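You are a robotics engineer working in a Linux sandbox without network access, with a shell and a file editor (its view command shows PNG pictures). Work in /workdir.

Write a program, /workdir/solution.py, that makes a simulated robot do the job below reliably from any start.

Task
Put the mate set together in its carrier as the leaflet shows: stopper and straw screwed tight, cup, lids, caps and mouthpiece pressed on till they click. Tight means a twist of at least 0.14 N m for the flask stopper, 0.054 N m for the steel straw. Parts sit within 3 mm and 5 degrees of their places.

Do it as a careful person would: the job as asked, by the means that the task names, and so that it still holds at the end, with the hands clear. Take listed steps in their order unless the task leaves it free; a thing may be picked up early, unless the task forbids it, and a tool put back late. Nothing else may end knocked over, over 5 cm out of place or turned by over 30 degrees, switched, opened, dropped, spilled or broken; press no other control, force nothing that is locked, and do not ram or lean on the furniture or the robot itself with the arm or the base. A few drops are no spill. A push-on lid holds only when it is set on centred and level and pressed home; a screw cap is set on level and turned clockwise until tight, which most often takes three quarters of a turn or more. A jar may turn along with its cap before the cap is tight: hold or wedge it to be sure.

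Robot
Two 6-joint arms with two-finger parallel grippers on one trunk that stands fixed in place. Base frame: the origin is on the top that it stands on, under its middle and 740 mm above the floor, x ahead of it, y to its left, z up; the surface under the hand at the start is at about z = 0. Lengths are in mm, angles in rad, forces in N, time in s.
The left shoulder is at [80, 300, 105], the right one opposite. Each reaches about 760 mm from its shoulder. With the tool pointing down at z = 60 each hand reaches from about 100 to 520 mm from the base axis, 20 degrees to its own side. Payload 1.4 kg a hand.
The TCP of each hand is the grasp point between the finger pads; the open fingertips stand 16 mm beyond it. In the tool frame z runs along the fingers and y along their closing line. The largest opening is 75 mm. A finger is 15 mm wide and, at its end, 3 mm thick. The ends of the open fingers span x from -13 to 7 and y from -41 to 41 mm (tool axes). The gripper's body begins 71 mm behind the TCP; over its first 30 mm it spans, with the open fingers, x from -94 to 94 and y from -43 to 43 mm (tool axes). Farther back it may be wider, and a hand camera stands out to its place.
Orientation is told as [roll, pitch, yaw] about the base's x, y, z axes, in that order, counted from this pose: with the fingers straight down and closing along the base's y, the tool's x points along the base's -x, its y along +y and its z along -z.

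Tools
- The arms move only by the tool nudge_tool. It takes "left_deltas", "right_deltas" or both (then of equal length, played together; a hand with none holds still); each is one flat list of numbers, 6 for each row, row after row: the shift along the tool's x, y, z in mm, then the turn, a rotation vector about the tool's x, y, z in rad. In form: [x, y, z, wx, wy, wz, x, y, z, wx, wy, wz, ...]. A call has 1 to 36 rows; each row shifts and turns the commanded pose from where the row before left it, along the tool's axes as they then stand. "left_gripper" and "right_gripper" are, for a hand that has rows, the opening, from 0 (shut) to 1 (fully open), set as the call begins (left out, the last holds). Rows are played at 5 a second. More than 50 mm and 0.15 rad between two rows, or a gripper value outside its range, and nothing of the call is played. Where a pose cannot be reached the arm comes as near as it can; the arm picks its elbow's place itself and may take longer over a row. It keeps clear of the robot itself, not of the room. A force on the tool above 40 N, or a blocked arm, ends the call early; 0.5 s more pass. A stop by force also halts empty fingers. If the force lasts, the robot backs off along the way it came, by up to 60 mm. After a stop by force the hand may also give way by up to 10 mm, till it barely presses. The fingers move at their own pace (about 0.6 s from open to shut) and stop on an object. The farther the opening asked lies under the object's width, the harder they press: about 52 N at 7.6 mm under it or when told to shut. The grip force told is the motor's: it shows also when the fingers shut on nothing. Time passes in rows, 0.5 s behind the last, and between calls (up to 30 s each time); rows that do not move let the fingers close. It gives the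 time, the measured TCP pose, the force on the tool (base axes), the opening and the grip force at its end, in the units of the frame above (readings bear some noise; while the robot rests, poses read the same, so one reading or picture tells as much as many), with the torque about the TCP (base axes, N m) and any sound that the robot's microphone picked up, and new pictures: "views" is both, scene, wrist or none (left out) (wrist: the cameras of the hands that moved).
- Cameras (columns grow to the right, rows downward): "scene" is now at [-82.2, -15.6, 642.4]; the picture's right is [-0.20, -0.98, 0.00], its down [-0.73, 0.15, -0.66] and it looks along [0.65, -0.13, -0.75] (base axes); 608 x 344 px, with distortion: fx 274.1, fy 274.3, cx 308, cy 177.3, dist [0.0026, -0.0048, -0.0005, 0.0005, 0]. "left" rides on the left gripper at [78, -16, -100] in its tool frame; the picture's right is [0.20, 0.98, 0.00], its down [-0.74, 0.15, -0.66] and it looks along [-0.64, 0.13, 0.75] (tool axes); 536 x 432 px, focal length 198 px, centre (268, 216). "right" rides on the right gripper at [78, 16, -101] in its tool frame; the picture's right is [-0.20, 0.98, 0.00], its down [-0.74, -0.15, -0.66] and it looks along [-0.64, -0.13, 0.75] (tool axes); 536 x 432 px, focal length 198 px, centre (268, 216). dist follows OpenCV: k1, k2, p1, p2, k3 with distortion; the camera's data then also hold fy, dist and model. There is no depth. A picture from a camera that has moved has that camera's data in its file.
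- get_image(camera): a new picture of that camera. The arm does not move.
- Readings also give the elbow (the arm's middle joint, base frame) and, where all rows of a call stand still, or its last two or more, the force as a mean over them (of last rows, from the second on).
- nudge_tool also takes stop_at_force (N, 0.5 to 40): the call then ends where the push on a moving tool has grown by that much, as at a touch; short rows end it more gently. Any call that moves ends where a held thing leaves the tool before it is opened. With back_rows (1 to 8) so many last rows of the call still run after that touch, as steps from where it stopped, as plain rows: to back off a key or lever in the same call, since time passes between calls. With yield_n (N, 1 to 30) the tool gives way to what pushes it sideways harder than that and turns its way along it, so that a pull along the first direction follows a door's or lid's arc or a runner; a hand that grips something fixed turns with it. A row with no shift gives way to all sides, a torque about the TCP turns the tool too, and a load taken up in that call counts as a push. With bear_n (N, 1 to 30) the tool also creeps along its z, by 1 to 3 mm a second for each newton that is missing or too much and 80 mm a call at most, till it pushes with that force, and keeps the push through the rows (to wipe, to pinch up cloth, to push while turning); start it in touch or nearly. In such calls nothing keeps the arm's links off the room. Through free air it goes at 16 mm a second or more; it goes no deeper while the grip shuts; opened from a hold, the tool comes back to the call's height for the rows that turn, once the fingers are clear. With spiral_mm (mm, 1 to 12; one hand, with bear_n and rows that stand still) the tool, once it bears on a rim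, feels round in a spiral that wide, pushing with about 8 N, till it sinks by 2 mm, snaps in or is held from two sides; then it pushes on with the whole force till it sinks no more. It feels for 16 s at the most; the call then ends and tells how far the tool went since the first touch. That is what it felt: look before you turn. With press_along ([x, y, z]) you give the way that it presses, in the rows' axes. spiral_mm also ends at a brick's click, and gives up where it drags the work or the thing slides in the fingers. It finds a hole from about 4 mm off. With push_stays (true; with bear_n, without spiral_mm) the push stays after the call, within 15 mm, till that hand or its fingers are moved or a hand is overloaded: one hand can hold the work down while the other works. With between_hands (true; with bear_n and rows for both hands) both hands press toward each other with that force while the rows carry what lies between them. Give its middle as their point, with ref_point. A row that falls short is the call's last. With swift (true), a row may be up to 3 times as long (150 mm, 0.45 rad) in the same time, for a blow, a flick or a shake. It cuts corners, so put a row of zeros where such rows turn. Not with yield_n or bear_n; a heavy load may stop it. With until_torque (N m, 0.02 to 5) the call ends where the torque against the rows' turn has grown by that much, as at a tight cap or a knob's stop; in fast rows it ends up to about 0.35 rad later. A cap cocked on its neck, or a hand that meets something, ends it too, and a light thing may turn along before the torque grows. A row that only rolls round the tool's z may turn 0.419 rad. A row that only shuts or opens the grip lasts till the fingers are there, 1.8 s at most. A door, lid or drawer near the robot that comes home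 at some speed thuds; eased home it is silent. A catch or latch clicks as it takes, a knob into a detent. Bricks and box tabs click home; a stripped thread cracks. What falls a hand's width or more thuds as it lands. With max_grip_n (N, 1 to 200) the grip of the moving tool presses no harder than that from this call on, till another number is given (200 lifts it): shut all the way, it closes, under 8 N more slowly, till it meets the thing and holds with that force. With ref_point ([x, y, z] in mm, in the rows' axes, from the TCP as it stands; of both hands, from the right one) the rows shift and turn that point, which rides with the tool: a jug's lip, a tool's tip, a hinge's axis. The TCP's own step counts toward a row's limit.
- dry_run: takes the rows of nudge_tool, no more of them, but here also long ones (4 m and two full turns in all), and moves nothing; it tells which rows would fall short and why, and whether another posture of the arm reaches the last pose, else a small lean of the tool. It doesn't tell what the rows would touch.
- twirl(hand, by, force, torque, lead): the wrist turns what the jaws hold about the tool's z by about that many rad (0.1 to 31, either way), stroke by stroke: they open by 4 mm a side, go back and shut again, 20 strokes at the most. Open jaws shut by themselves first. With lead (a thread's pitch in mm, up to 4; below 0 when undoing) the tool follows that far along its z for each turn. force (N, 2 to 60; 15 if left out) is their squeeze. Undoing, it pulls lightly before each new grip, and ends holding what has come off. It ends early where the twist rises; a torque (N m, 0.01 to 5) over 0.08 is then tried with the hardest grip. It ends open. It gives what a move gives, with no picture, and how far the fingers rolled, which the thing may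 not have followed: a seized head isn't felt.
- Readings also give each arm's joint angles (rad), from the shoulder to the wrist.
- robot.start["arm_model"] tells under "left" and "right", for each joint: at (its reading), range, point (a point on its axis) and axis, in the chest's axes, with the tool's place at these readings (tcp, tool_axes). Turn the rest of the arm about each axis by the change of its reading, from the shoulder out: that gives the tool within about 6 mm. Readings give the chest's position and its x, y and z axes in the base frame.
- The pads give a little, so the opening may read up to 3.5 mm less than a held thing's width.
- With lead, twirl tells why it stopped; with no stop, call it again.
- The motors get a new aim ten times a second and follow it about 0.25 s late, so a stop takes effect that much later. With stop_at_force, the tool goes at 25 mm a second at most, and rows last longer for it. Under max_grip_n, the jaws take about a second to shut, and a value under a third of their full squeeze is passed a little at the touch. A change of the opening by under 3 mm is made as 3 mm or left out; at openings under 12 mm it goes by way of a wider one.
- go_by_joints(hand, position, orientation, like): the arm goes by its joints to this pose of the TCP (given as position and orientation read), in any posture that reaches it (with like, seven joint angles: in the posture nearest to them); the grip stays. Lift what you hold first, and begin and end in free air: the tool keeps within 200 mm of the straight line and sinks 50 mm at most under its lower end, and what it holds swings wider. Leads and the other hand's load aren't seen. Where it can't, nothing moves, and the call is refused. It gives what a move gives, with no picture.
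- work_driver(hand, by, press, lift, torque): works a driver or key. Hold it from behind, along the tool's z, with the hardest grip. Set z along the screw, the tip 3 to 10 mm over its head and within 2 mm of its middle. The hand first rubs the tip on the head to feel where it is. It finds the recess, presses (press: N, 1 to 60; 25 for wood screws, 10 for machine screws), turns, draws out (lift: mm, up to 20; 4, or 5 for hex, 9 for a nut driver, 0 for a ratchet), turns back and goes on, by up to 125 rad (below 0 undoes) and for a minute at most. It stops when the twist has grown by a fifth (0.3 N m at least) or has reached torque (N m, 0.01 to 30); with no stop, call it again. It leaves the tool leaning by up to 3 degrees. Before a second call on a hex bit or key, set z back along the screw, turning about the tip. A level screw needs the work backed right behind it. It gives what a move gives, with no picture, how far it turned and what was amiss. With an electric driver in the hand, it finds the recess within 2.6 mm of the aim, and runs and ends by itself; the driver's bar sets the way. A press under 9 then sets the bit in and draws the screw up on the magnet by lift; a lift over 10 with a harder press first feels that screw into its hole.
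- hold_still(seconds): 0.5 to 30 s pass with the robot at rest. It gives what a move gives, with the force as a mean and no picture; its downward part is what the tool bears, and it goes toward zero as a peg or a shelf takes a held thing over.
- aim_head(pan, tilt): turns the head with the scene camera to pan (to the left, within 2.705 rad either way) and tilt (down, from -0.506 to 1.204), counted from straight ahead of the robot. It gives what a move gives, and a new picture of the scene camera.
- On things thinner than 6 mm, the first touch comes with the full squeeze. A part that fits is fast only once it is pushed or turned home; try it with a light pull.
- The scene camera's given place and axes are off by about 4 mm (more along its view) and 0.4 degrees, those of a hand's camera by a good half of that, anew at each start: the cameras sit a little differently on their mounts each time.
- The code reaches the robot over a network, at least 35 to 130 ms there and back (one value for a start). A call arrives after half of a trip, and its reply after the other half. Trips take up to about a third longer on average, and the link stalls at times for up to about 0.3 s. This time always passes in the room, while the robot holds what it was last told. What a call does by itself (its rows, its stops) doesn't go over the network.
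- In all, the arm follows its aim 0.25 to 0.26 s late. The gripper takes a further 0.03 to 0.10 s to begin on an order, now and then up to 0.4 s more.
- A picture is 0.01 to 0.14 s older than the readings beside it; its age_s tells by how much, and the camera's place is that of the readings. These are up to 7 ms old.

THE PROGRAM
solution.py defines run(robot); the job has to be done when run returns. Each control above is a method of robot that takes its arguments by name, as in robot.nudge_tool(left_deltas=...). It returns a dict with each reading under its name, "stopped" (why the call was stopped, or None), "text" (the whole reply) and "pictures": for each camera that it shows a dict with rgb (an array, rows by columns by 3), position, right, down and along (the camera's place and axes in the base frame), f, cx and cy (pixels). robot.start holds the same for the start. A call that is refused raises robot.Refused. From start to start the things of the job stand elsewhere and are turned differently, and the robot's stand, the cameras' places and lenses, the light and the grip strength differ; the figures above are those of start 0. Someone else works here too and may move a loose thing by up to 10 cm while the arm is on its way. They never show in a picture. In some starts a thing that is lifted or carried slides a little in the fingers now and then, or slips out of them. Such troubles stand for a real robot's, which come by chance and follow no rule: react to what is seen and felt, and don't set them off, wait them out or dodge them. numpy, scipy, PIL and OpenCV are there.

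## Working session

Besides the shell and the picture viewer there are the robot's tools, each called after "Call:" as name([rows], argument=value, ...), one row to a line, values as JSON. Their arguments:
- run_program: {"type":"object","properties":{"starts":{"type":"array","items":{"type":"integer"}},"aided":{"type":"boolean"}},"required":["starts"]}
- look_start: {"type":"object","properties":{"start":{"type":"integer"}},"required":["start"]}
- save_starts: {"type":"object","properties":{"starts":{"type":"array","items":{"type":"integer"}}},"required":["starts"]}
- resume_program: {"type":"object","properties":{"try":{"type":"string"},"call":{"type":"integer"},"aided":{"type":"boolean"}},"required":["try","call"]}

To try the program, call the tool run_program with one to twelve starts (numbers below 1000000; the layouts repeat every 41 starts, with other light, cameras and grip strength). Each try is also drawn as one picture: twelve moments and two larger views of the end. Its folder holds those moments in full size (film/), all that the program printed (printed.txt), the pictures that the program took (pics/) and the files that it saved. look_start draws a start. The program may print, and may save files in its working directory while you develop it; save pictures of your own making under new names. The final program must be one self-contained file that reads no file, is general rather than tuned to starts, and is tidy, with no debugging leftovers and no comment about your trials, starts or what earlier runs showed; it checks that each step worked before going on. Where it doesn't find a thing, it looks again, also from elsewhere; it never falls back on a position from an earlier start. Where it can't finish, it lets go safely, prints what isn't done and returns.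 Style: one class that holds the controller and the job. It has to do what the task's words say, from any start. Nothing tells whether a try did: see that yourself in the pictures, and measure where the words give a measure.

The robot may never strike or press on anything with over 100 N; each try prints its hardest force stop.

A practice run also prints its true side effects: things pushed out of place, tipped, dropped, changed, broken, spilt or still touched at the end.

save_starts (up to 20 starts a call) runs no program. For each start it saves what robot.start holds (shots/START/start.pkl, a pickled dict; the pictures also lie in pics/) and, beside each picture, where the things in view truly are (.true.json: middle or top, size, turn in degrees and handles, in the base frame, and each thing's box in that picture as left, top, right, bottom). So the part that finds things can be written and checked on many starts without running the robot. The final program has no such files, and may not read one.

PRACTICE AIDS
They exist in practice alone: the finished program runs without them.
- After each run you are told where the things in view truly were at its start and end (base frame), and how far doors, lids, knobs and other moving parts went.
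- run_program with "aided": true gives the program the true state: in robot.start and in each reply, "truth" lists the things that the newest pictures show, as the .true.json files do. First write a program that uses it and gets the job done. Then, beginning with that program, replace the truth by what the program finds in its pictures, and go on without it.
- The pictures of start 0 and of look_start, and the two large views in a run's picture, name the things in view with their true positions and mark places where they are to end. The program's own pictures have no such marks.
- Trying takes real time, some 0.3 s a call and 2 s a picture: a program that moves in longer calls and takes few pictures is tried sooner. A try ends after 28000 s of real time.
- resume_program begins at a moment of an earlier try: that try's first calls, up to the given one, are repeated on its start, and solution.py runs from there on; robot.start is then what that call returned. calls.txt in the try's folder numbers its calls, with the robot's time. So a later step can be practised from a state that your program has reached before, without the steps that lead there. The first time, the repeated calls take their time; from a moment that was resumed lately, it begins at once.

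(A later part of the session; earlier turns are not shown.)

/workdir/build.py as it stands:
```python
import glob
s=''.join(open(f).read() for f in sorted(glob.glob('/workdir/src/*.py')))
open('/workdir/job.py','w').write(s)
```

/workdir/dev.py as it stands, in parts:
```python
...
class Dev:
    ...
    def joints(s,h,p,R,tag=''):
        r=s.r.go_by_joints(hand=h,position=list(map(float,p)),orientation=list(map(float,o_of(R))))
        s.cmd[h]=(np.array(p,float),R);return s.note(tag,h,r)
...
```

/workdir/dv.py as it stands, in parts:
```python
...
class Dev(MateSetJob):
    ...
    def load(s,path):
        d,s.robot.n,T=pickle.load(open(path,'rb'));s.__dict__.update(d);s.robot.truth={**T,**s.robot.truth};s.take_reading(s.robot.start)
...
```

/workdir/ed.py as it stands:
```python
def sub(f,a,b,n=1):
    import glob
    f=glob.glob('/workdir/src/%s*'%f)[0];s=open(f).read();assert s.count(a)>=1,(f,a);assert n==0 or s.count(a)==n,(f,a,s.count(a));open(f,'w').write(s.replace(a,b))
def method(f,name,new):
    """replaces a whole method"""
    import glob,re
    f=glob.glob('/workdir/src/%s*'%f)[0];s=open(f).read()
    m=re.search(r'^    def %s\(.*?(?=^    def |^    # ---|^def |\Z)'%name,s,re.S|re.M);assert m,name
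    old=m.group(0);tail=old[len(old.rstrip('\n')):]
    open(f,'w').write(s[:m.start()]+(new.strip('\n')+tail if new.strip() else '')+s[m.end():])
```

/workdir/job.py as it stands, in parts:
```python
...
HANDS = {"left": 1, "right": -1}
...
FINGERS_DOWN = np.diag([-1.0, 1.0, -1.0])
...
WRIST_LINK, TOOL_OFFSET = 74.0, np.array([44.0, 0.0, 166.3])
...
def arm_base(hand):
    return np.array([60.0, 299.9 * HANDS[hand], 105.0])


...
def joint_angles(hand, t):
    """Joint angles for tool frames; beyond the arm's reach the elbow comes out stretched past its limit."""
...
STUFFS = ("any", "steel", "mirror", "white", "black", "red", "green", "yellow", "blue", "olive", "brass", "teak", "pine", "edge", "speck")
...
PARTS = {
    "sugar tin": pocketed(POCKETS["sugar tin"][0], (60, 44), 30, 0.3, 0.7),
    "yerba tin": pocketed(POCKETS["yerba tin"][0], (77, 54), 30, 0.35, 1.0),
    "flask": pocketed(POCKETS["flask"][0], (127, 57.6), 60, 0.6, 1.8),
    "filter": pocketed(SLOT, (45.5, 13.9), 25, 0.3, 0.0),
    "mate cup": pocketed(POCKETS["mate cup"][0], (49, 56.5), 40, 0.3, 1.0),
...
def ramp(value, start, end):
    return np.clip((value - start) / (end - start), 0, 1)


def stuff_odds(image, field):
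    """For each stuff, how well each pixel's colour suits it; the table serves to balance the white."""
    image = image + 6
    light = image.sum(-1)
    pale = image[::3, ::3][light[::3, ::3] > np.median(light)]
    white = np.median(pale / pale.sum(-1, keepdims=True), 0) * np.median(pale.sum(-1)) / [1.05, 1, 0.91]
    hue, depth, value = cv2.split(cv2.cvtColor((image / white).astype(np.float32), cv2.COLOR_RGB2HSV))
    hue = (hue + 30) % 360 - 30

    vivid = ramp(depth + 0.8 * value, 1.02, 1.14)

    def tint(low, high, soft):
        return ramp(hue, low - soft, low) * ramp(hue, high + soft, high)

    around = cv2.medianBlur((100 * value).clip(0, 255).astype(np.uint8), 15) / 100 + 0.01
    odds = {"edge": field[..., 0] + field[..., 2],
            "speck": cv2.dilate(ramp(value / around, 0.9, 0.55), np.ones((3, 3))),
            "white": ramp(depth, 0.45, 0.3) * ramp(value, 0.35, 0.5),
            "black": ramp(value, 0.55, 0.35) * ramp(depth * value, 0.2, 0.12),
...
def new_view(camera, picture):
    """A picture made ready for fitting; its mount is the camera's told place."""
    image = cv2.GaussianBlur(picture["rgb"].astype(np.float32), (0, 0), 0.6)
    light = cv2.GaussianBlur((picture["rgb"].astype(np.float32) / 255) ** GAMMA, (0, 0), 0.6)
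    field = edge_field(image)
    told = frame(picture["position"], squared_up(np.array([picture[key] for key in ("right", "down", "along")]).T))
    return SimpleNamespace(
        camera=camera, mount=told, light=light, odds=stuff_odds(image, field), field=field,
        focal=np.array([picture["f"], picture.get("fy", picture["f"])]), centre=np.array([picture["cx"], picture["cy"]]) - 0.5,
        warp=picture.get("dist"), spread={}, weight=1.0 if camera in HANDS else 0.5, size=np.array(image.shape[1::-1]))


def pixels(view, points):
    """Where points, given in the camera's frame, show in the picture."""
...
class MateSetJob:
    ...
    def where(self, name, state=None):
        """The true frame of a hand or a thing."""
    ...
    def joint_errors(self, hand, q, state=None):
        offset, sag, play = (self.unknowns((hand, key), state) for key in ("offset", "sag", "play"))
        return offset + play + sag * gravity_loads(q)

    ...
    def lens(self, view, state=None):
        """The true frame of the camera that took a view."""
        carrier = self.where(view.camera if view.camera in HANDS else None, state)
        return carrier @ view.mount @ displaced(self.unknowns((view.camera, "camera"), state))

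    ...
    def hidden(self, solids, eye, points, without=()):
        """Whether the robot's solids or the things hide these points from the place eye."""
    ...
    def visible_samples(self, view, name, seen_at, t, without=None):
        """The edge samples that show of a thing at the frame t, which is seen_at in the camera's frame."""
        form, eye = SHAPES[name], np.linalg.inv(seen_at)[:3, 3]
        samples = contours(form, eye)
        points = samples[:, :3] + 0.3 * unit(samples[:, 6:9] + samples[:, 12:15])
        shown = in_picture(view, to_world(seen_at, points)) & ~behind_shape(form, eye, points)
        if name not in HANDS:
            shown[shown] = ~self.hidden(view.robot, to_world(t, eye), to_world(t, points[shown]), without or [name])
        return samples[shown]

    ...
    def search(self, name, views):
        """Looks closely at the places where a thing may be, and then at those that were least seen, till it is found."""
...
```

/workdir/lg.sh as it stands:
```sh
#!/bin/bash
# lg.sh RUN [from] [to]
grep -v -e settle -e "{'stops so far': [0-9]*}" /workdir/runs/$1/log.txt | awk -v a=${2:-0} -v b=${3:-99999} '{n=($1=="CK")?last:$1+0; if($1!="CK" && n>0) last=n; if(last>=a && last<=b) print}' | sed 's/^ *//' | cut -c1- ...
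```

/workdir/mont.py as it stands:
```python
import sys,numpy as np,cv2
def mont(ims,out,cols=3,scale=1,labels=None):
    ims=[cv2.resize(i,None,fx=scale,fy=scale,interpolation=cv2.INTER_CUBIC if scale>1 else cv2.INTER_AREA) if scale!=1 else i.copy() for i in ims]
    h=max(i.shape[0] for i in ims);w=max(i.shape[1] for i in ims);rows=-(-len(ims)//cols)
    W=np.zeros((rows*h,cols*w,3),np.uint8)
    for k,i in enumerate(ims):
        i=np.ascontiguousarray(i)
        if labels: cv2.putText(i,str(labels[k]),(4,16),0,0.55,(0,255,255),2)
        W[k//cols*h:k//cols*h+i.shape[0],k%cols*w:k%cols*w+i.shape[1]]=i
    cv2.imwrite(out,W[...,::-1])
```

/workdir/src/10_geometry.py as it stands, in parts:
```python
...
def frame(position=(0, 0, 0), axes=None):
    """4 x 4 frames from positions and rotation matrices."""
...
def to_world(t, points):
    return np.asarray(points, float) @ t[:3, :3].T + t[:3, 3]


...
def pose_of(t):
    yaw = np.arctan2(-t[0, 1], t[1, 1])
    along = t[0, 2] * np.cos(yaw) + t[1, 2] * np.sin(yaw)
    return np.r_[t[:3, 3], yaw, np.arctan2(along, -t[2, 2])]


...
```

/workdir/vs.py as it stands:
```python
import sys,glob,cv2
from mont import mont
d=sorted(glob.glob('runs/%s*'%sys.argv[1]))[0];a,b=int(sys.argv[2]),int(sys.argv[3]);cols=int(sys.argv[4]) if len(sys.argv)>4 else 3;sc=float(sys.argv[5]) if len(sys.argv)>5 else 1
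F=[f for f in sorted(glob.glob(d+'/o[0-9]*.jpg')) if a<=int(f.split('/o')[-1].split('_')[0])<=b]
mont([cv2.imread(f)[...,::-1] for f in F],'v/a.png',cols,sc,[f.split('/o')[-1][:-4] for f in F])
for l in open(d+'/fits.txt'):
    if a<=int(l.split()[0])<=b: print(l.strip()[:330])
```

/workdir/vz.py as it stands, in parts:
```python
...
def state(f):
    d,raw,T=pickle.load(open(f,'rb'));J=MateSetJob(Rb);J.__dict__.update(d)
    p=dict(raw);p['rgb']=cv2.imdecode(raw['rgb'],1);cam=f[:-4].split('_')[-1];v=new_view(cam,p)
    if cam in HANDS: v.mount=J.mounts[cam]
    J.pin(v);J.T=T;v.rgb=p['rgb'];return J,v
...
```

View /workdir/v/a.png

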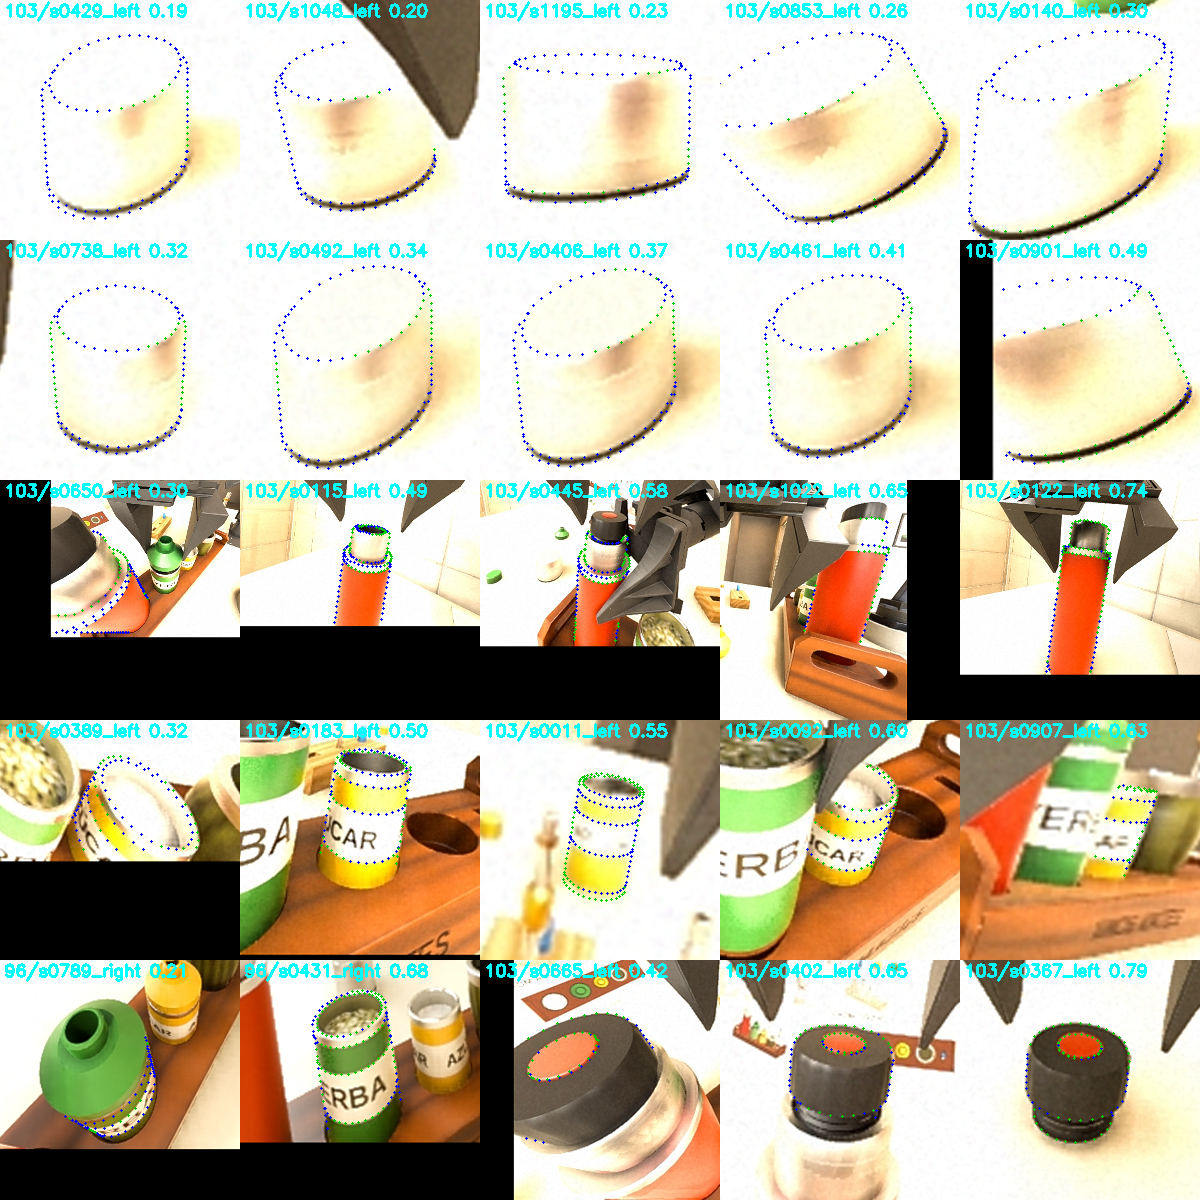

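```bash
cd /workdir && cat > /tmp/t.py <<'E'
import sys; sys.path.insert(0,'/workdir')
from vz import *
import random,collections
rows=pickle.load(open('/tmp/clip.pkl','rb'));random.seed(0)
rows=[r for r in rows if 'scene' not in r[0]]
sets={'lo':random.sample([r for r in rows if r[1]<.05],120),'mid':random.sample([r for r in rows if .15<r[1]<.4],60),'hi':random.sample([r for r in rows if r[1]>.4 and int(r[0].split('/s')[-1][:4])<700],90)}
D={}
for k,R in sets.items():
    D[k]=[]
    for f,cl,fit in R:
        J,v=state(f);P=collections.defaultdict(list)
        for n in fit:
            if n in J.things and fit[n][0]>30 and fit[n][1]>.15:
                F=J.fit(v,n)
                if F:
                    for side,sign in enumerate((1,-1)):
                        for s in np.unique(F.trace.stuffs[:,side]):
                            m=F.trace.stuffs[:,side]==s;P[STUFFS[s]].append((F.trace.at+sign*1.5*F.trace.normal)[m])
        D[k].append((f,v.rgb,{s:np.concatenate(p) for s,p in P.items()}))
pickle.dump(D,open('/tmp/D.pkl','wb'))
E
python /tmp/t.py; cat > /tmp/t2.py <<'E'
import sys; sys.path.insert(0,'/workdir')
from job import *
import pickle,collections
D=pickle.load(open('/tmp/D.pkl','rb'))
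def hsv(rgb):
    image=cv2.GaussianBlur(rgb.astype(np.float32),(0,0),.6)+6
    light=image.sum(-1);pale=image[::3,::3][light[::3,::3]>np.median(light)]
    white=np.median(pale/pale.sum(-1,keepdims=True),0)*np.median(pale.sum(-1))/[1.05,1,.91]
    H=cv2.cvtColor((image/white).astype(np.float32),cv2.COLOR_RGB2HSV);H[...,0]=(H[...,0]+30)%360-30;return H,white,image
A={}
for k,R in D.items():
    A[k]=collections.defaultdict(list);W=[]
    for f,rgb,P in R:
        H,w,im=hsv(rgb);g=np.median(im[330:400,220:320].reshape(-1,3),0);W.append(np.r_[w,w/g])
        for s,p in P.items():
            i=p.round().astype(int);A[k][s].append(H[i[:,1],i[:,0]])
    print(k,'white, ratio',np.percentile(W,[10,50,90],axis=0).round(2).tolist())
for s in('black','red','green','yellow','blue','olive','brass','teak','pine','white'):
    print('%-7s'%s,' | '.join(' '.join('%s'%'/'.join(('%.0f' if c==0 else '%.2f')%x for x in np.percentile(np.concatenate(A[k][s])[:,c],[20,50,80])) for c in range(3)) for k in ('lo','hi')))
E
python /tmp/t2.py
```

```text
lo white, ratio [[174.18, 160.47, 150.45, 2.9, 3.17, 3.65], [195.91, 189.52, 186.28, 4.06, 4.59, 5.58], [214.72, 211.1, 211.4, 5.39, 6.45, 9.21]]
mid white, ratio [[228.22, 219.74, 215.96, 2.66, 2.97, 3.47], [238.9, 234.84, 237.12, 3.82, 4.29, 5.09], [246.08, 247.18, 249.2, 5.09, 5.88, 8.1]]
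hi white, ratio [[246.91, 257.34, 255.2, 2.12, 2.4, 3.01], [247.67, 260.02, 285.47, 2.86, 3.48, 4.7], [248.08, 260.47, 286.21, 3.82, 4.5, 6.0]]
black   29/33/37 0.27/0.40/0.60 0.27/0.44/0.73 | 32/34/38 0.37/0.48/0.70 0.37/0.54/0.82
red     10/13/17 0.49/0.64/0.79 0.69/0.91/1.05 | 15/18/23 0.54/0.69/0.83 0.84/1.00/1.04
green   60/80/94 0.33/0.47/0.60 0.36/0.54/0.75 | 59/78/90 0.37/0.50/0.61 0.50/0.74/0.96
yellow  36/38/40 0.48/0.67/0.83 0.74/0.95/1.08 | 40/49/54 0.43/0.62/0.81 0.98/1.03/1.05
blue    200/204/207 0.26/0.41/0.52 0.64/0.80/0.94 | 165/188/194 0.16/0.33/0.45 0.64/0.81/0.90
olive   36/40/43 0.41/0.55/0.68 0.36/0.52/0.74 | 38/40/43 0.52/0.61/0.69 0.48/0.62/0.83
brass   32/35/37 0.32/0.56/0.77 0.60/0.76/0.91 | 33/37/42 0.31/0.51/0.76 0.83/0.96/1.02
teak    21/24/27 0.42/0.59/0.75 0.43/0.57/0.80 | 21/24/28 0.60/0.71/0.82 0.58/0.76/0.97
pine    32/33/34 0.43/0.53/0.63 0.75/0.90/0.99 | 32/39/47 0.44/0.56/0.69 0.90/1.03/1.05
white   34/37/40 0.09/0.13/0.29 0.86/1.03/1.11 | 36/39/43 0.13/0.15/0.26 1.03/1.05/1.05
```

```bash
cd /workdir && cat > /tmp/ev.py <<'E'
import sys; sys.path.insert(0,'/workdir')
from vz import *
import collections
D=pickle.load(open('/tmp/D.pkl','rb'))
S={}
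for k in sys.argv[1:]:
    S[k]=collections.defaultdict(list);N=collections.defaultdict(list)
    for f,_,_ in D[k][:70]:
        J,v=state(f)
        for n in J.things:
            F=J.fit(v,n)
            if F and np.linalg.norm(F.seen_at[:3,3])<330 and F.count>15:
                S[k][n].append(F.support)
                if J.things[n].parent is None and n in PARTS:
                    old=J.things[n].local;J.things[n].local=frame([70,30,0])@old;F=J.fit(v,n);J.things[n].local=old
                    if F: N[n].append(F.support)
    print(k,' '.join('%s %.2f/%.2f'%(n[:1]+n.split()[-1][:3],np.median(s),np.percentile(s,15))+('(%.2f)'%np.percentile(N[n],90) if N[n] else '') for n,s in sorted(S[k].items()) if len(s)>3))
E
python /tmp/ev.py hi mid
python - <<'E'
from ed import *
sub('25','''    """For each stuff, how well each pixel's colour suits it; the table serves to balance the white."""
    image = image + 6
''','''    """For each stuff, how well each pixel's colour suits it; the table serves to balance the white.

    An overexposed table is brighter than it shows, and a colour whose red is clipped shows yellower than it is.
    """
    clipped, image = ramp(image[..., 0], 242, 252), image + 6
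''')
sub('25','''    hue, depth, value = cv2.split(''','''    white += ([305, 290, 280] - white) * ramp(clipped.mean(), 0.3, 0.7)
    hue, depth, value = cv2.split(''')
sub('25','''    hue = (hue + 30) % 360 - 30

    vivid = ramp(depth + 0.8 * value, 1.02, 1.14)
''','''    hue, vivid = (hue + 30) % 360 - 30, ramp(depth + 0.8 * value + 0.15 * clipped * ramp(clipped.mean(), 0.3, 0.7), 1.02, 1.14)
''')
sub('25',"ramp(hue, high + soft, high)","ramp(hue - 15 * clipped, high + soft, high)")
sub('25','''odds=stuff_odds(image, field), field=field,''','''odds=stuff_odds(image, field), field=field,
        blown=cv2.erode(image[..., 1], np.ones((4, 4))) > 244,''')
sub('50','''        if name not in HANDS:
            shown[shown] = ~self.hidden(''','''        column, row = pixels(view, to_world(seen_at, points[shown])).round().astype(int).T
        shown[shown] = ~view.blown[row, column] | (samples[shown, 18:20] > STUFFS.index("white")).any(1)
        if name not in HANDS:
            shown[shown] = ~self.hidden(''')
E
python build.py; python /tmp/ev.py hi mid
```

```text
hi ccar 0.79/0.70 ffil 0.72/0.70(0.10) ffla 0.54/0.42(0.33) glid 0.78/0.69(0.15) hhol 0.98/0.95 mcup 0.80/0.64(0.08) scup 0.42/0.38(0.06) ssto 0.64/0.54(0.02) sstr 0.84/0.78 stin 0.59/0.49 ylid 0.28/0.21(0.05) ytin 0.62/0.50(0.08)
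mid ccar 0.78/0.68 ffil 0.81/0.76(0.44) ffla 0.81/0.73 gcap 0.99/0.91(0.02) glid 0.85/0.78(0.12) hhol 0.98/0.86 mcup 0.72/0.60(0.21) mmou 0.83/0.76 scup 0.80/0.75(0.32) ssto 0.86/0.50(0.06) sstr 0.82/0.75 stin 0.78/0.53 ycap 0.97/0.94(0.01) ylid 0.87/0.74(0.24) ytin 0.74/0.64
hi ccar 0.82/0.67 ffil 0.72/0.70(0.10) ffla 0.68/0.59(0.31) glid 0.79/0.72(0.15) hhol 0.86/0.74 mcup 0.80/0.67(0.12) scup 0.68/0.57(0.09) ssto 0.80/0.66(0.02) sstr 0.84/0.77 stin 0.73/0.65 ylid 0.58/0.33(0.04) ytin 0.70/0.59(0.09)
mid ccar 0.77/0.68 ffil 0.81/0.76(0.44) ffla 0.81/0.73 gcap 0.99/0.92(0.02) glid 0.85/0.78(0.12) hhol 0.96/0.84 mcup 0.72/0.60(0.21) mmou 0.85/0.76 scup 0.80/0.75(0.34) ssto 0.86/0.50(0.06) sstr 0.82/0.76 stin 0.78/0.52 ycap 0.97/0.95(0.01) ylid 0.87/0.74(0.25) ytin 0.74/0.64
```

```bash
cd /workdir && cp src/25_pictures.py /tmp/25.py; for v in "305, 290, 280:24" "295, 295, 295:16" "300, 295, 285:19" "315, 310, 300:19"; do cp /tmp/25.py src/25_pictures.py; sed -i "s/305, 290, 280/${v%%:*}/; s/hue - 15 \* clipped/hue - ${v##*:} * clipped/" src/25_pictures.py; python build.py; echo $v; python /tmp/ev.py hi; done
```

```text
305, 290, 280:24
hi ccar 0.81/0.68 ffil 0.72/0.70(0.10) ffla 0.68/0.58(0.31) glid 0.79/0.72(0.15) hhol 0.86/0.74 mcup 0.80/0.67(0.12) scup 0.68/0.57(0.09) ssto 0.80/0.66(0.02) sstr 0.84/0.76 stin 0.76/0.68 ylid 0.81/0.68(0.04) ytin 0.70/0.59(0.09)
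295, 295, 295:16
hi ccar 0.81/0.70 ffil 0.72/0.70(0.10) ffla 0.69/0.60(0.32) glid 0.79/0.70(0.15) hhol 0.95/0.91 mcup 0.80/0.67(0.12) scup 0.64/0.52(0.09) ssto 0.79/0.65(0.02) sstr 0.84/0.77 stin 0.75/0.67 ylid 0.81/0.71(0.05) ytin 0.69/0.57(0.11)
300, 295, 285:19
hi ccar 0.81/0.70 ffil 0.72/0.70(0.10) ffla 0.69/0.60(0.31) glid 0.79/0.71(0.15) hhol 0.94/0.88 mcup 0.80/0.67(0.12) scup 0.67/0.54(0.09) ssto 0.80/0.66(0.02) sstr 0.84/0.77 stin 0.75/0.70 ylid 0.80/0.70(0.04) ytin 0.69/0.58(0.10)
315, 310, 300:19
hi ccar 0.81/0.70 ffil 0.72/0.70(0.10) ffla 0.69/0.60(0.32) glid 0.79/0.71(0.15) hhol 0.92/0.87 mcup 0.80/0.67(0.11) scup 0.69/0.57(0.09) ssto 0.80/0.67(0.02) sstr 0.84/0.77 stin 0.74/0.67 ylid 0.79/0.69(0.04) ytin 0.69/0.58(0.10)
```

```bash
cd /workdir && cp /tmp/25.py src/25_pictures.py; sed -i "s/305, 290, 280/310, 305, 295/; s/ramp(hue - 15 \* clipped, high + soft, high)/ramp(hue \/ (1 + 0.4 * clipped), high + soft, high)/" src/25_pictures.py; python build.py; python /tmp/ev.py hi; ./lg.sh 038_start110 660 800 | grep -v settle | cut -c1-190; ./lg.sh 038_start110 836 875 | grep -v settle | cut -c1-190
```

```text
hi ccar 0.80/0.70 ffil 0.72/0.70(0.10) ffla 0.67/0.61(0.32) glid 0.79/0.71(0.15) hhol 0.94/0.87 mcup 0.80/0.67(0.12) scup 0.68/0.56(0.09) ssto 0.81/0.55(0.02) sstr 0.84/0.77 stin 0.75/0.69 ylid 0.80/0.70(0.04) ytin 0.69/0.58(0.10)
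662 picked F[-1.  1. -1.] T[-0.05  0.   -0.02] op 56.0 g 36 steel cup yaw -146 z 28 tilt 1 xy [447.0, 64.0] pinch [-0.1 -0.  31.7]
672 steel cup lined up 1 cams off [ 0.1  0.1 31.7] lean 0.2 true [ 1. -1.] dz 31.0 tilt 0
675 steel cup lowered F[ 3. -6.  4.] T[ 0.06  0.02 -0.04] op 55.7 g 34 off [ 0.3  0.3 29.9] lean 0.2 true [ 1. -2.] dz 28.0 tilt 0
690 steel cup lined up 1 cams off [ 0.1  0.5 31.5] lean 0.4 true [ 1. -1.] dz 30.0 tilt 0
693 steel cup lowered F[-0.  2.  0.] T[-0.02  0.    0.01] op 55.7 g 34 off [-0.4  0.7 29.2] lean 0.4 true [1. 0.] dz 28.0 tilt 1
706 steel cup lined up 1 cams off [ 0.4 -0.3 30.2] lean 0.0 true [ 1. -2.] dz 29.0 tilt 0
709 steel cup lowered F[-1.  1. -2.] T[-0.12 -0.04 -0.02] op 55.7 g 34 off [-2.1  0.7 28.3] lean 0.5 true [0. 1.] dz 27.0 tilt 0
725 steel cup lined up 1 cams off [ 0.  -0.4 32. ] lean 0.3 true [ 0. -1.] dz 31.0 tilt 1
728 steel cup lowered F[0. 2. 0.] T[ 0.02 -0.02  0.01] op 55.7 g 34 off [ 1.6 -0.4 29.5] lean 0.6 true [ 1. -2.] dz 28.0 tilt 1
748 steel cup lined up 1 cams off [-0.5 -0.1 30.5] lean 0.3 true [ 0. -1.] dz 30.0 tilt 0
751 steel cup lowered F[-0.  3. -1.] T[-0.04 -0.01 -0.01] op 55.7 g 34 off [ 0.   0.1 29.1] lean 0.3 true [ 0. -1.] dz 28.0 tilt 0
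764 steel cup lined up 1 cams off [-0.1  0.5 30.6] lean 0.1 true [ 1. -1.] dz 29.0 tilt 0
767 steel cup lowered F[-1.  4. -1.] T[-0.07 -0.02  0.02] op 55.7 g 33 off [ 0.9  0.4 29.1] lean 0.4 true [ 1. -1.] dz 28.0 tilt 1
769 UNPRESSED steel cup push 3
769 SETBACK steel cup : the steel cup does not go into its place |  | missed set()
776 steel cup lined up 1 cams off [-109.5  340.4 -162.7] lean 0.6 true [272. 232.] dz -165.0 tilt 0
779 steel cup lowered F[-0.  1.  4.] T[-0.02 -0.04 -0.01] op 55.7 g 33 off [-108.3  342.4 -169.3] lean 0.7 true [275. 230.] dz -171.0 tilt 1
779 steel cup delivered off [-108.3  342.4 -169.3] lean 0.7 true [275. 230.] dz -171.0 tilt 1
CK recover call 784 1692s wait 1517 cpu 113 t 1722 rss 315
784 ASSEMBLE steel cup
785 plan left merit 7.9 [444.82  65.47  42.27  -0.75   0.7 ] [ 176.93 -161.13  213.12   -1.32    0.7 ] flask 0.2s
800 picked F[ 0.  1. -2.] T[-0.01 -0.02 -0.05] op 56.0 g 35 steel cup yaw -147 z 28 tilt 1 xy [447.0, 58.0] pinch [-0.7  0.5 32.3]
847 picked F[ 0.  1. -0.] T[-0.01 -0.05  0.  ] op 12.5 g 31 mouthpiece yaw -94 z 64 tilt 0 xy [412.0, -383.0] pinch [-0.5  0.   9. ]
854 relocated holder by 67 holder yaw -8 z 0 tilt 0 xy [419.0, -335.0] [ 356.73 -329.86]
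855 relocated leaflet by 87 leaflet yaw -87 z 0 tilt 0 xy [642.0, -66.0] [ 618.1  -144.65]
855 UNPRESSED mouthpiece push 17
855 SETBACK mouthpiece : a thing was moved | holder:62 leaflet:76 | missed {'holder', 'straw', 'flask', 'yerba tin', 'steel cup', 'yellow lid', 'mate cup', 'green lid'}
857 !! stopped in row 31 (left hand): the arm was blocked; the commanded pose is now the measured one
858 FAILED set_down the left hand was stopped on its way
865 relocated holder by 65 holder yaw -8 z 0 tilt 0 xy [419.0, -335.0] [ 421.84 -332.08]
866 relocated leaflet by 83 leaflet yaw -87 z 0 tilt 0 xy [642.0, -66.0] [623.33 -55.42]
866 FAILED set_down a thing was moved
874 mouthpiece lined up 1 cams off [ -70.3 -134.1 -162.5] lean 0.7 true [115. -98.] dz -162.8 tilt 1
```

```bash
cd /workdir && ./lg.sh 038_start110 847 860 | cut -c1-190; grep -E "^85[0-9] " runs/038_start110/replies.txt | cut -c1-60,100-520 | head -12; python vs.py 038_start110 848 866 4 0.6 | cut -c1-260
```

```text
847 picked F[ 0.  1. -0.] T[-0.01 -0.05  0.  ] op 12.5 g 31 mouthpiece yaw -94 z 64 tilt 0 xy [412.0, -383.0] pinch [-0.5  0.   9. ]
854 relocated holder by 67 holder yaw -8 z 0 tilt 0 xy [419.0, -335.0] [ 356.73 -329.86]
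855 relocated leaflet by 87 leaflet yaw -87 z 0 tilt 0 xy [642.0, -66.0] [ 618.1  -144.65]
855 UNPRESSED mouthpiece push 17
855 SETBACK mouthpiece : a thing was moved | holder:62 leaflet:76 | missed {'holder', 'straw', 'flask', 'yerba tin', 'steel cup', 'yellow lid', 'mate cup', 'green lid'}
857 !! stopped in row 31 (left hand): the arm was blocked; the commanded pose is now the measured one
858 FAILED set_down the left hand was stopped on its way
850 nudge_tool {'left_gripper': 1.0, 'left_deltas': 31} | st149.3, 208.2, 276.6] ; left_orientation [0.109, -1.002, -0.878] ; left_ft_force [1.7, 0.2, -2.9] ; left_wrist_torque [-0.04, 0.02, -0.09] ; left_opening 73.7 ; left_gripper_force 0.0 ; left_joint angles [1.464, -0.977, 0.0, 1.888, 1.36, 2.157, 0.367] ; left_elbow [39.1, 498.1, 253.0] ; right_position [228.5, 101.2, 229.3] ; right_orientation [-0.044, -0.557, 1.196] ; right_ft_force [-0.3, -0.5, -0.4] ; right_wrist_tor
851 go_by_joints {'hand': 'left', 'position': [149.3, 208.2, -0.878], 'like': [1.464, -0.977, 0.0, 1.888, 1.36, 2.157, 0.367]} | stopped None ; t 1857.6 ; left_position [148.1, 206.2, 281.5] ; left_orientation [0.075, -1.03, -0.867] ; left_ft_force [1.3, -0.1, 0.8] ; left_wrist_torque [-0.02, -0.01, -0.05] ; left_opening 73.7 ; left_gripper_force 0.0 ; left_joint angles [1.443, -0.993, 0.0, 1.887, 1.326, 2.128, 0.337] ; left_elbow [34.1, 499.9, 248.9] ; right_position [228.5, 
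852 nudge_tool {'left_deltas': 2} | stopped None ; t 1858.5  left_orientation [0.118, -0.976, -0.866] ; left_ft_force [0.8, -0.5, 2.3] ; left_wrist_torque [0.08, 0.05, -0.08] ; left_opening 73.7 ; left_gripper_force 0.1 ; left_joint angles [1.176, -0.981, 0.0, 1.881, 1.311, 1.944, 0.185] ; left_elbow [-17.2, 483.9, 251.9] ; right_position [228.5, 101.3, 229.3] ; right_orientation [-0.044, -0.557, 1.196] ; right_ft_force [-0.4, -0.7, -0.5] ; right_wrist_torque [-0.02, 0.01, -0.
853 nudge_tool {'views': 'wrist', 'right_deltas': 1, 'left_dleft_position [151.9, 215.2, 278.7] ; left_orientation [0.113, -0.985, -0.866] ; left_ft_force [0.6, 0.8, 3.5] ; left_mean force [1.06, 0.41, 2.68] ; left_wrist_torque [0.06, 0.01, -0.11] ; left_opening 73.7 ; left_gripper_force 0.0 ; left_joint angles [1.176, -0.991, 0.0, 1.881, 1.311, 1.939, 0.182] ; left_elbow [-17.1, 485.1, 249.9] ; right_position [228.5, 101.3, 229.3] ; right_orientation [-0.044, -0.557, 1.196] ;
854 aim_head {'pan': -0.6655749159401837, 'tilt': 0.9} | sto51.6, 214.7, 278.4] ; left_orientation [0.091, -0.984, -0.84] ; left_ft_force [1.2, 1.2, 2.6] ; left_wrist_torque [0.08, 0.03, -0.08] ; left_opening 73.7 ; left_gripper_force 0.0 ; left_joint angles [1.176, -0.991, 0.0, 1.881, 1.311, 1.937, 0.197] ; left_elbow [-17.1, 485.1, 249.9] ; right_position [228.5, 101.3, 229.3] ; right_orientation [-0.044, -0.557, 1.196] ; right_ft_force [0.0, -0.6, -0.3] ; right_wrist_torque
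855 aim_head {'pan': -0.09593338685771918, 'tilt': 0.9} | st153.4, 216.2, 278.5] ; left_orientation [0.105, -0.986, -0.84] ; left_ft_force [-0.2, 1.2, 3.4] ; left_wrist_torque [0.06, 0.03, -0.08] ; left_opening 73.7 ; left_gripper_force 0.1 ; left_joint angles [1.176, -0.991, 0.0, 1.883, 1.311, 1.951, 0.197] ; left_elbow [-17.1, 485.1, 249.9] ; right_position [228.4, 101.3, 229.3] ; right_orientation [-0.044, -0.557, 1.196] ; right_ft_force [0.3, -1.0, -0.8] ; right_wrist_torq
856 nudge_tool {'left_deltas': 2} | stopped None ; t 1865.5  left_orientation [0.087, -0.958, -0.817] ; left_ft_force [-1.0, -0.9, 0.2] ; left_wrist_torque [0.07, 0.05, 0.05] ; left_opening 73.7 ; left_gripper_force 0.1 ; left_joint angles [1.093, -0.979, 0.0, 1.868, 1.328, 1.881, 0.164] ; left_elbow [-32.2, 476.8, 252.1] ; right_position [228.4, 101.4, 229.3] ; right_orientation [-0.044, -0.557, 1.196] ; right_ft_force [0.2, -0.4, -0.6] ; right_wrist_torque [-0.01, 0.01, -0.0
857 nudge_tool {'left_deltas': 31} | stopped stopped in row e commanded pose is now the measured one ; t 1873.2 ; left_position [86.3, 768.5, 270.1] ; left_orientation [0.065, -0.998, 1.55] ; left_ft_force [0.3, 0.5, 0.3] ; left_wrist_torque [0.0, 0.03, 0.04] ; left_opening 73.7 ; left_gripper_force 0.1 ; left_joint angles [-1.473, 0.115, 0.0, 1.414, 0.62, 1.7, 0.042] ; left_elbow [65.1, 350.0, 367.2] ; right_position [228.7, 101.2, 229.3] ; right_orientation [-0.044, -0.558, 
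858 go_by_joints {'hand': 'left', 'position': [86.3, 768.5, 1.55], 'like': [-1.473, 0.115, 0.0, 1.414, 0.62, 1.7, 0.042]} | stopped None ; t 1874.0 ; left_position [88.5, 768.5, 270.4] ; left_orientation [0.091, -0.998, 1.536] ; left_ft_force [0.8, -0.8, -0.2] ; left_wrist_torque [0.02, 0.03, 0.02] ; left_opening 73.7 ; left_gripper_force 0.1 ; left_joint angles [-1.459, 0.117, 0.0, 1.412, 0.62, 1.726, 0.042] ; left_elbow [66.1, 350.0, 367.0] ; right_position [228.7, 101.2, 22
859 nudge_tool {'right_deltas': 5} | stopped None ; t 1875.6 left_orientation [0.075, -0.997, 1.536] ; left_ft_force [1.9, -0.9, 0.5] ; left_wrist_torque [-0.01, 0.0, 0.04] ; left_opening 73.7 ; left_gripper_force 0.0 ; left_joint angles [-1.459, 0.117, 0.0, 1.412, 0.62, 1.71, 0.042] ; left_elbow [66.1, 350.0, 367.0] ; right_position [229.1, 99.4, 260.9] ; right_orientation [-0.044, -0.563, 1.194] ; right_ft_force [-0.5, -2.6, -2.1] ; right_wrist_torque [0.03, -0.01, 0.0] ; ri
853 right leaflet:21/0.68/0.6 carrier:40/0.92/2.7 mate cup:48/0.91/1.0 straw:106/0.85/0.1 filter:30/0.74/0.6 green cap:40/0.91/1.8
853 left leaflet:90/0.12/2.1! carrier:9/0.14/0.2! flask:61/0.19/0.5! mate cup:52/0.13/1.8! yerba tin:51/0.04/0.2! sugar tin:15/0.17/0.5! straw:106/0.09/0.2! steel cup:106/0.16/0.5! green lid:89/0.18/0.8! yellow lid:84/0.02/0.1! holder:106/0.20/1.3! yellow cap:
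854 right
854 left holder:63/0.46/1.8!
855 right leaflet:15/0.51/1.7!
855 left leaflet:94/0.70/1.3
864 right leaflet:64/0.35/1.4! holder:98/0.13/0.8! yellow cap:8/0.85/1.1
864 left leaflet:64/0.17/2.0! carrier:9/0.80/0.6 holder:106/0.13/0.6! yellow cap:13/0.91/1.6
865 right holder:68/0.67/1.0
865 left holder:106/0.67/1.0
866 right leaflet:63/0.86/2.7
866 left leaflet:48/0.79/2.0
```

View /workdir/v/a.png

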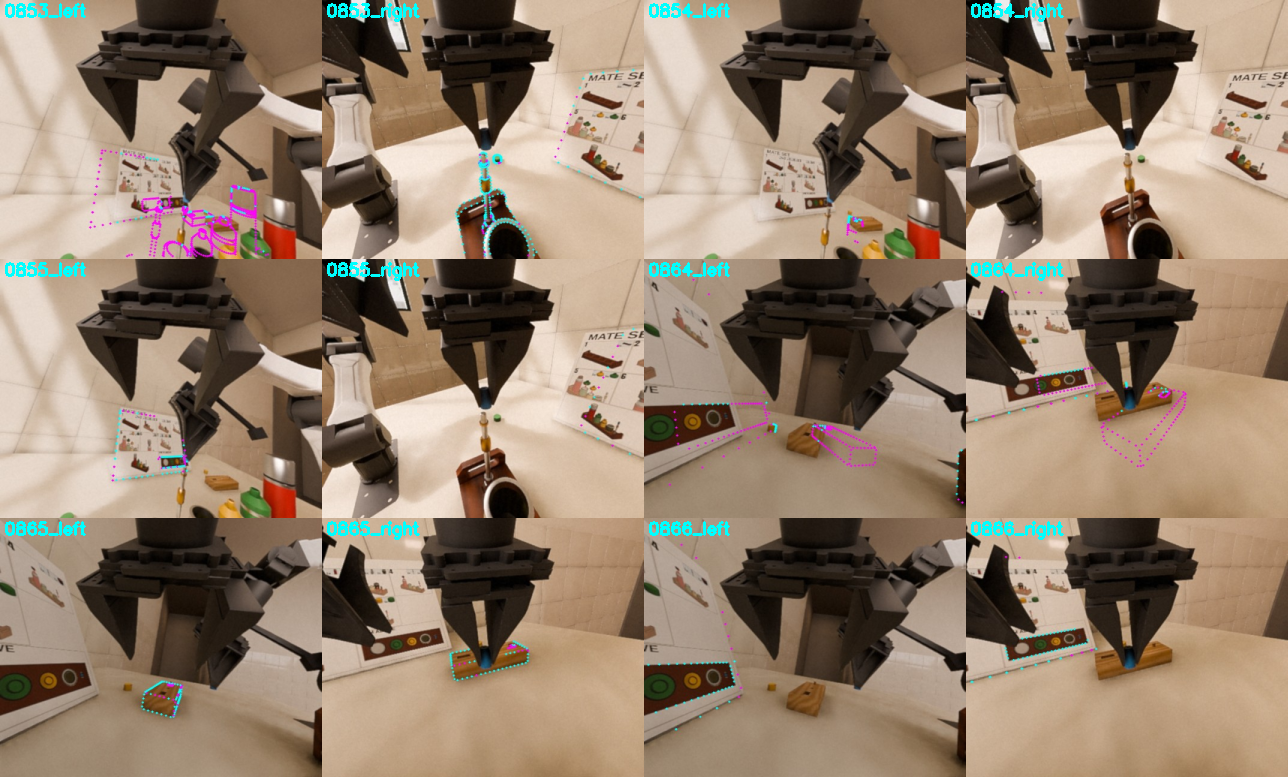

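```bash
cd /workdir; ./lg.sh 038_start110 800 836 | grep -v settle | cut -c1-160; for d in runs/03[4-8]_start*; do echo -n "$(basename $d | cut -c10-):"; awk '/lowered/{ if (match($0,/[0-9]+ [a-z ]+ lowered/)) {n=substr($0,RSTART,RLENGTH); sub(/^[0-9]+ /,"",n); sub(/ lowered/,"",n); c[n]++}} END{for(k in c) if(c[k]>1) printf " %s=%d",k,c[k]; printf "; "}' $d/log.txt; done; echo; grep -h "lined up" runs/03[4-8]_start*/log.txt | grep -o -E "[a-z]+ ?[a-z]* lined up . cams" | sort | uniq -c | awk '{printf "%s; ",$0}' | sed 's/lined up //g; s/  */ /g'
```

```text
800 picked F[ 0.  1. -2.] T[-0.01 -0.02 -0.05] op 56.0 g 35 steel cup yaw -147 z 28 tilt 1 xy [447.0, 58.0] pinch [-0.7  0.5 32.3]
812 steel cup lined up 1 cams off [ 0.2  0.1 29.8] lean 0.1 true [ 1. -1.] dz 29.0 tilt 0
819 steel cup lowered F[ 0. -1.  2.] T[-0.02 -0.05 -0.01] op 56.0 g 35 off [-0.5  0.9  3. ] lean 0.2 true [0. 0.] dz 1.0 tilt 0
820 steel cup delivered off [-0.9  0.3  2.1] lean 0.4 true [0. 0.] dz 1.0 tilt 0
825 !! {'heard': 'snap'}
830 PRESSED steel cup push 17
830 steel cup DONE off [-0.4 -0.   0.4] lean 0.3 true [0. 0.] dz 0.0 tilt 0
CK steel cup call 830 1778s wait 1599 cpu 116 t 1802 rss 315
830 ASSEMBLE mouthpiece
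831 plan right merit 11.5 [ 412.68 -380.97   50.04   -0.23    0.5 ] [233.35  92.47 193.62   1.15   0.5 ] straw 0.1s
24:; 53: mouthpiece=4 yellow cap=2 stopper=2; 60: stopper=2; 64: green lid=2 stopper=2 yellow lid=2; 77: steel cup=2; 9:; 50: mate cup=2 steel cup=2; 54: stopper=2; 65: straw=3 flask=4; 71:; 78: green cap=2; 94: straw=2 yellow cap=2 stopper=2; 86:; 88: mate cup=2 steel cup=2 filter=2; 89:; 93: green lid=2 mate cup=11; 96:; 97: sugar tin=2 straw=2 steel cup=2; 98:; 99: straw=2 steel cup=3; 88:102:; 103:; 104: steel cup=2; 107: flask=2; 108:; 109: straw=2; 110: straw=2 mouthpiece=2 steel cup=8; 111: green lid=3 green cap=2; 
 3 filter 1 cams; 25 filter 2 cams; 5 flask 1 cams; 26 flask 2 cams; 8 green cap 1 cams; 19 green cap 2 cams; 6 green lid 1 cams; 24 green lid 2 cams; 8 mate cup 1 cams; 30 mate cup 2 cams; 4 mouthpiece 1 cams; 25 mouthpiece 2 cams; 15 steel cup 1 cams; 24 steel cup 2 cams; 7 stopper 1 cams; 24 stopper 2 cams; 2 straw 1 cams; 31 straw 2 cams; 29 sugar tin 2 cams; 4 yellow cap 1 cams; 23 yellow cap 2 cams; 3 yellow lid 1 cams; 23 yellow lid 2 cams; 3 yerba tin 1 cams; 25 yerba tin 2 cams; awk: fatal: cannot open file `runs/037_start88/log.txt' for reading: No such file or directory
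```

```bash
cd /workdir && cat > /tmp/t.py <<'E'
import sys; sys.path.insert(0,'/workdir')
from job import *
import glob,re,ast
for d in sorted(glob.glob('runs/03[4-8]_start*')):
    try: L=open(d+'/replies.txt').read().splitlines()
    except: continue
    oor={int(l.split()[0]) for l in open(d+'/log.txt') if 'out of reach' in l and 'body' in l}
    out=[]
    for l in L:
        n=int(l.split()[0])
        for h in HANDS:
            g=lambda k:ast.literal_eval(re.search(h+'_'+k+r' (\[.*?\])',l).group(1))
            t=frame(g('position'),Rotation.from_euler('xyz',g('orientation')).as_matrix()@FINGERS_DOWN)
            k=t[:3,3]-t[:3,:3]@TOOL_OFFSET-arm_base(h);q=joint_angles(h,t);a=g('joint angles')
            r=np.hypot(*k[:2])
            if h+'_deltas' in l[:120] and (r<60 or abs(q[0]+a[0])>.15 and abs(q[0]-a[0])>.15 or n in oor): out.append('%d%s:r%.0f%s%s'%(n,h[0],r,'B'*int(min(abs(q[0]+a[0]),abs(q[0]-a[0]))>.15),'*'*(n in oor)))
    if out: print(d[5:],len(out),' '.join(out[:14]))
E
python /tmp/t.py; ./lg.sh 038_start111 585 630 | grep -v settle | cut -c1-230
```

```text
034_start53 56 519r:r53 522r:r53 523r:r59 524r:r58 525r:r58 526r:r58 527r:r58 528r:r58 529r:r58 530r:r57 531r:r57 532r:r57 533r:r57 534r:r56
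034_start60 2 630r:r171* 634r:r169*
034_start77 5 84l:r54 85l:r54 86l:r55 87l:r55 88l:r56
035_start54 9 580r:r51 581r:r51 585r:r51 590r:r51 594r:r51 599r:r51 604r:r51 608r:r51 617r:r51
035_start65 9 405l:r52 406l:r52 412l:r53 963r:r31 964r:r29 965r:r29 969r:r30 975r:r30 985r:r30
035_start71 1 245l:r51
035_start94 38 489r:r55 492r:r55 493r:r59 495r:r59 496r:r59 499r:r60 500r:r57 501r:r59 502r:r59 845r:r26 848r:r26 849r:r28 850r:r27 851r:r27
036_start88 2 915l:r177* 916l:r177*
036_start99 8 197l:r51 198l:r58 199l:r58 204l:r58 209l:r58 211l:r58 218l:r58 222l:r58
038_start110 4 850l:r14 852l:r14 853l:r11 856l:r12
038_start111 2 593r:r176* 623r:r176*
593 out of reach: right hand out of reach, approached as far as the arm can: row 2 (row 2: the arm would meet the robot's body; short by 5.0 mm and 0.017 rad)
593 !! {'right hand out of reach, approached as far as the arm can': "row 2 (row 2: the arm would meet the robot's body; short by 5.0 mm and 0.017 rad)"}
606 green lid lined up 2 cams off [ 0.  -0.2 12.5] lean 0.2 true [-1. -1.] dz 11.7 tilt 0
610 green lid lowered F[ 0. -1.  3.] T[0.07 0.02 0.05] op 52.8 g 41 off [-0.4  0.6  2.7] lean 0.9 true [0. 0.] dz 1.7 tilt 1
611 green lid delivered off [0.3 1.2 2.8] lean 1.1 true [0. 0.] dz 1.7 tilt 1
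623 out of reach: right hand out of reach, approached as far as the arm can: row 1 (row 1: the arm would meet the robot's body; short by 3.0 mm and 0.017 rad)
623 !! {'right hand out of reach, approached as far as the arm can': "row 1 (row 1: the arm would meet the robot's body; short by 3.0 mm and 0.017 rad)"}
```

```bash
cd /workdir && cat > /tmp/t.py <<'E'
import sys; sys.path.insert(0,'/workdir')
from vz import *
J,v=state('runs/038_start110/s0853_left.pkl')
d,raw,T=pickle.load(open('runs/038_start110/s0853_left.pkl','rb'))
print({k:x for k,x in raw.items() if k!='rgb'})
print('q',J.joints['left'].round(3),'pose',pose_of(J.where('left')).round(2),'lens',v.lens[:3,3].round(1),v.lens[:3,2].round(2))
print('err',(J.joint_errors('left',J.joints['left'])/DEG).round(1))
E
python /tmp/t.py; grep -E "^85[03] " runs/038_start110/replies.txt | grep -o -E "left_(position|orientation|joint angles|elbow) [^;]*"
```

```text
{'position': array([ 50. , 293.2, 268.3]), 'right': array([ 0.61,  0.79, -0.11]), 'down': array([-0.04,  0.16,  0.99]), 'along': array([ 0.79, -0.6 ,  0.13]), 'f': 197.8, 'cx': 268.0, 'cy': 216.0, 'age_s': 0.035}
q [-1.19 -0.99  1.88  1.31 -0.38 -0.19] pose [130.73 197.3  298.55  -0.75   1.09] lens [ 28.1 273.4 276.3] [ 0.8  -0.56  0.22]
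err [ 0.7 -0.2  0.3 -6.3  0.  -0.6]
left_position [149.3, 208.2, 276.6] 
left_orientation [0.109, -1.002, -0.878] 
left_joint angles [1.464, -0.977, 0.0, 1.888, 1.36, 2.157, 0.367] 
left_elbow [39.1, 498.1, 253.0] 
left_position [151.9, 215.2, 278.7] 
left_orientation [0.113, -0.985, -0.866] 
left_joint angles [1.176, -0.991, 0.0, 1.881, 1.311, 1.939, 0.182] 
left_elbow [-17.1, 485.1, 249.9] 
```

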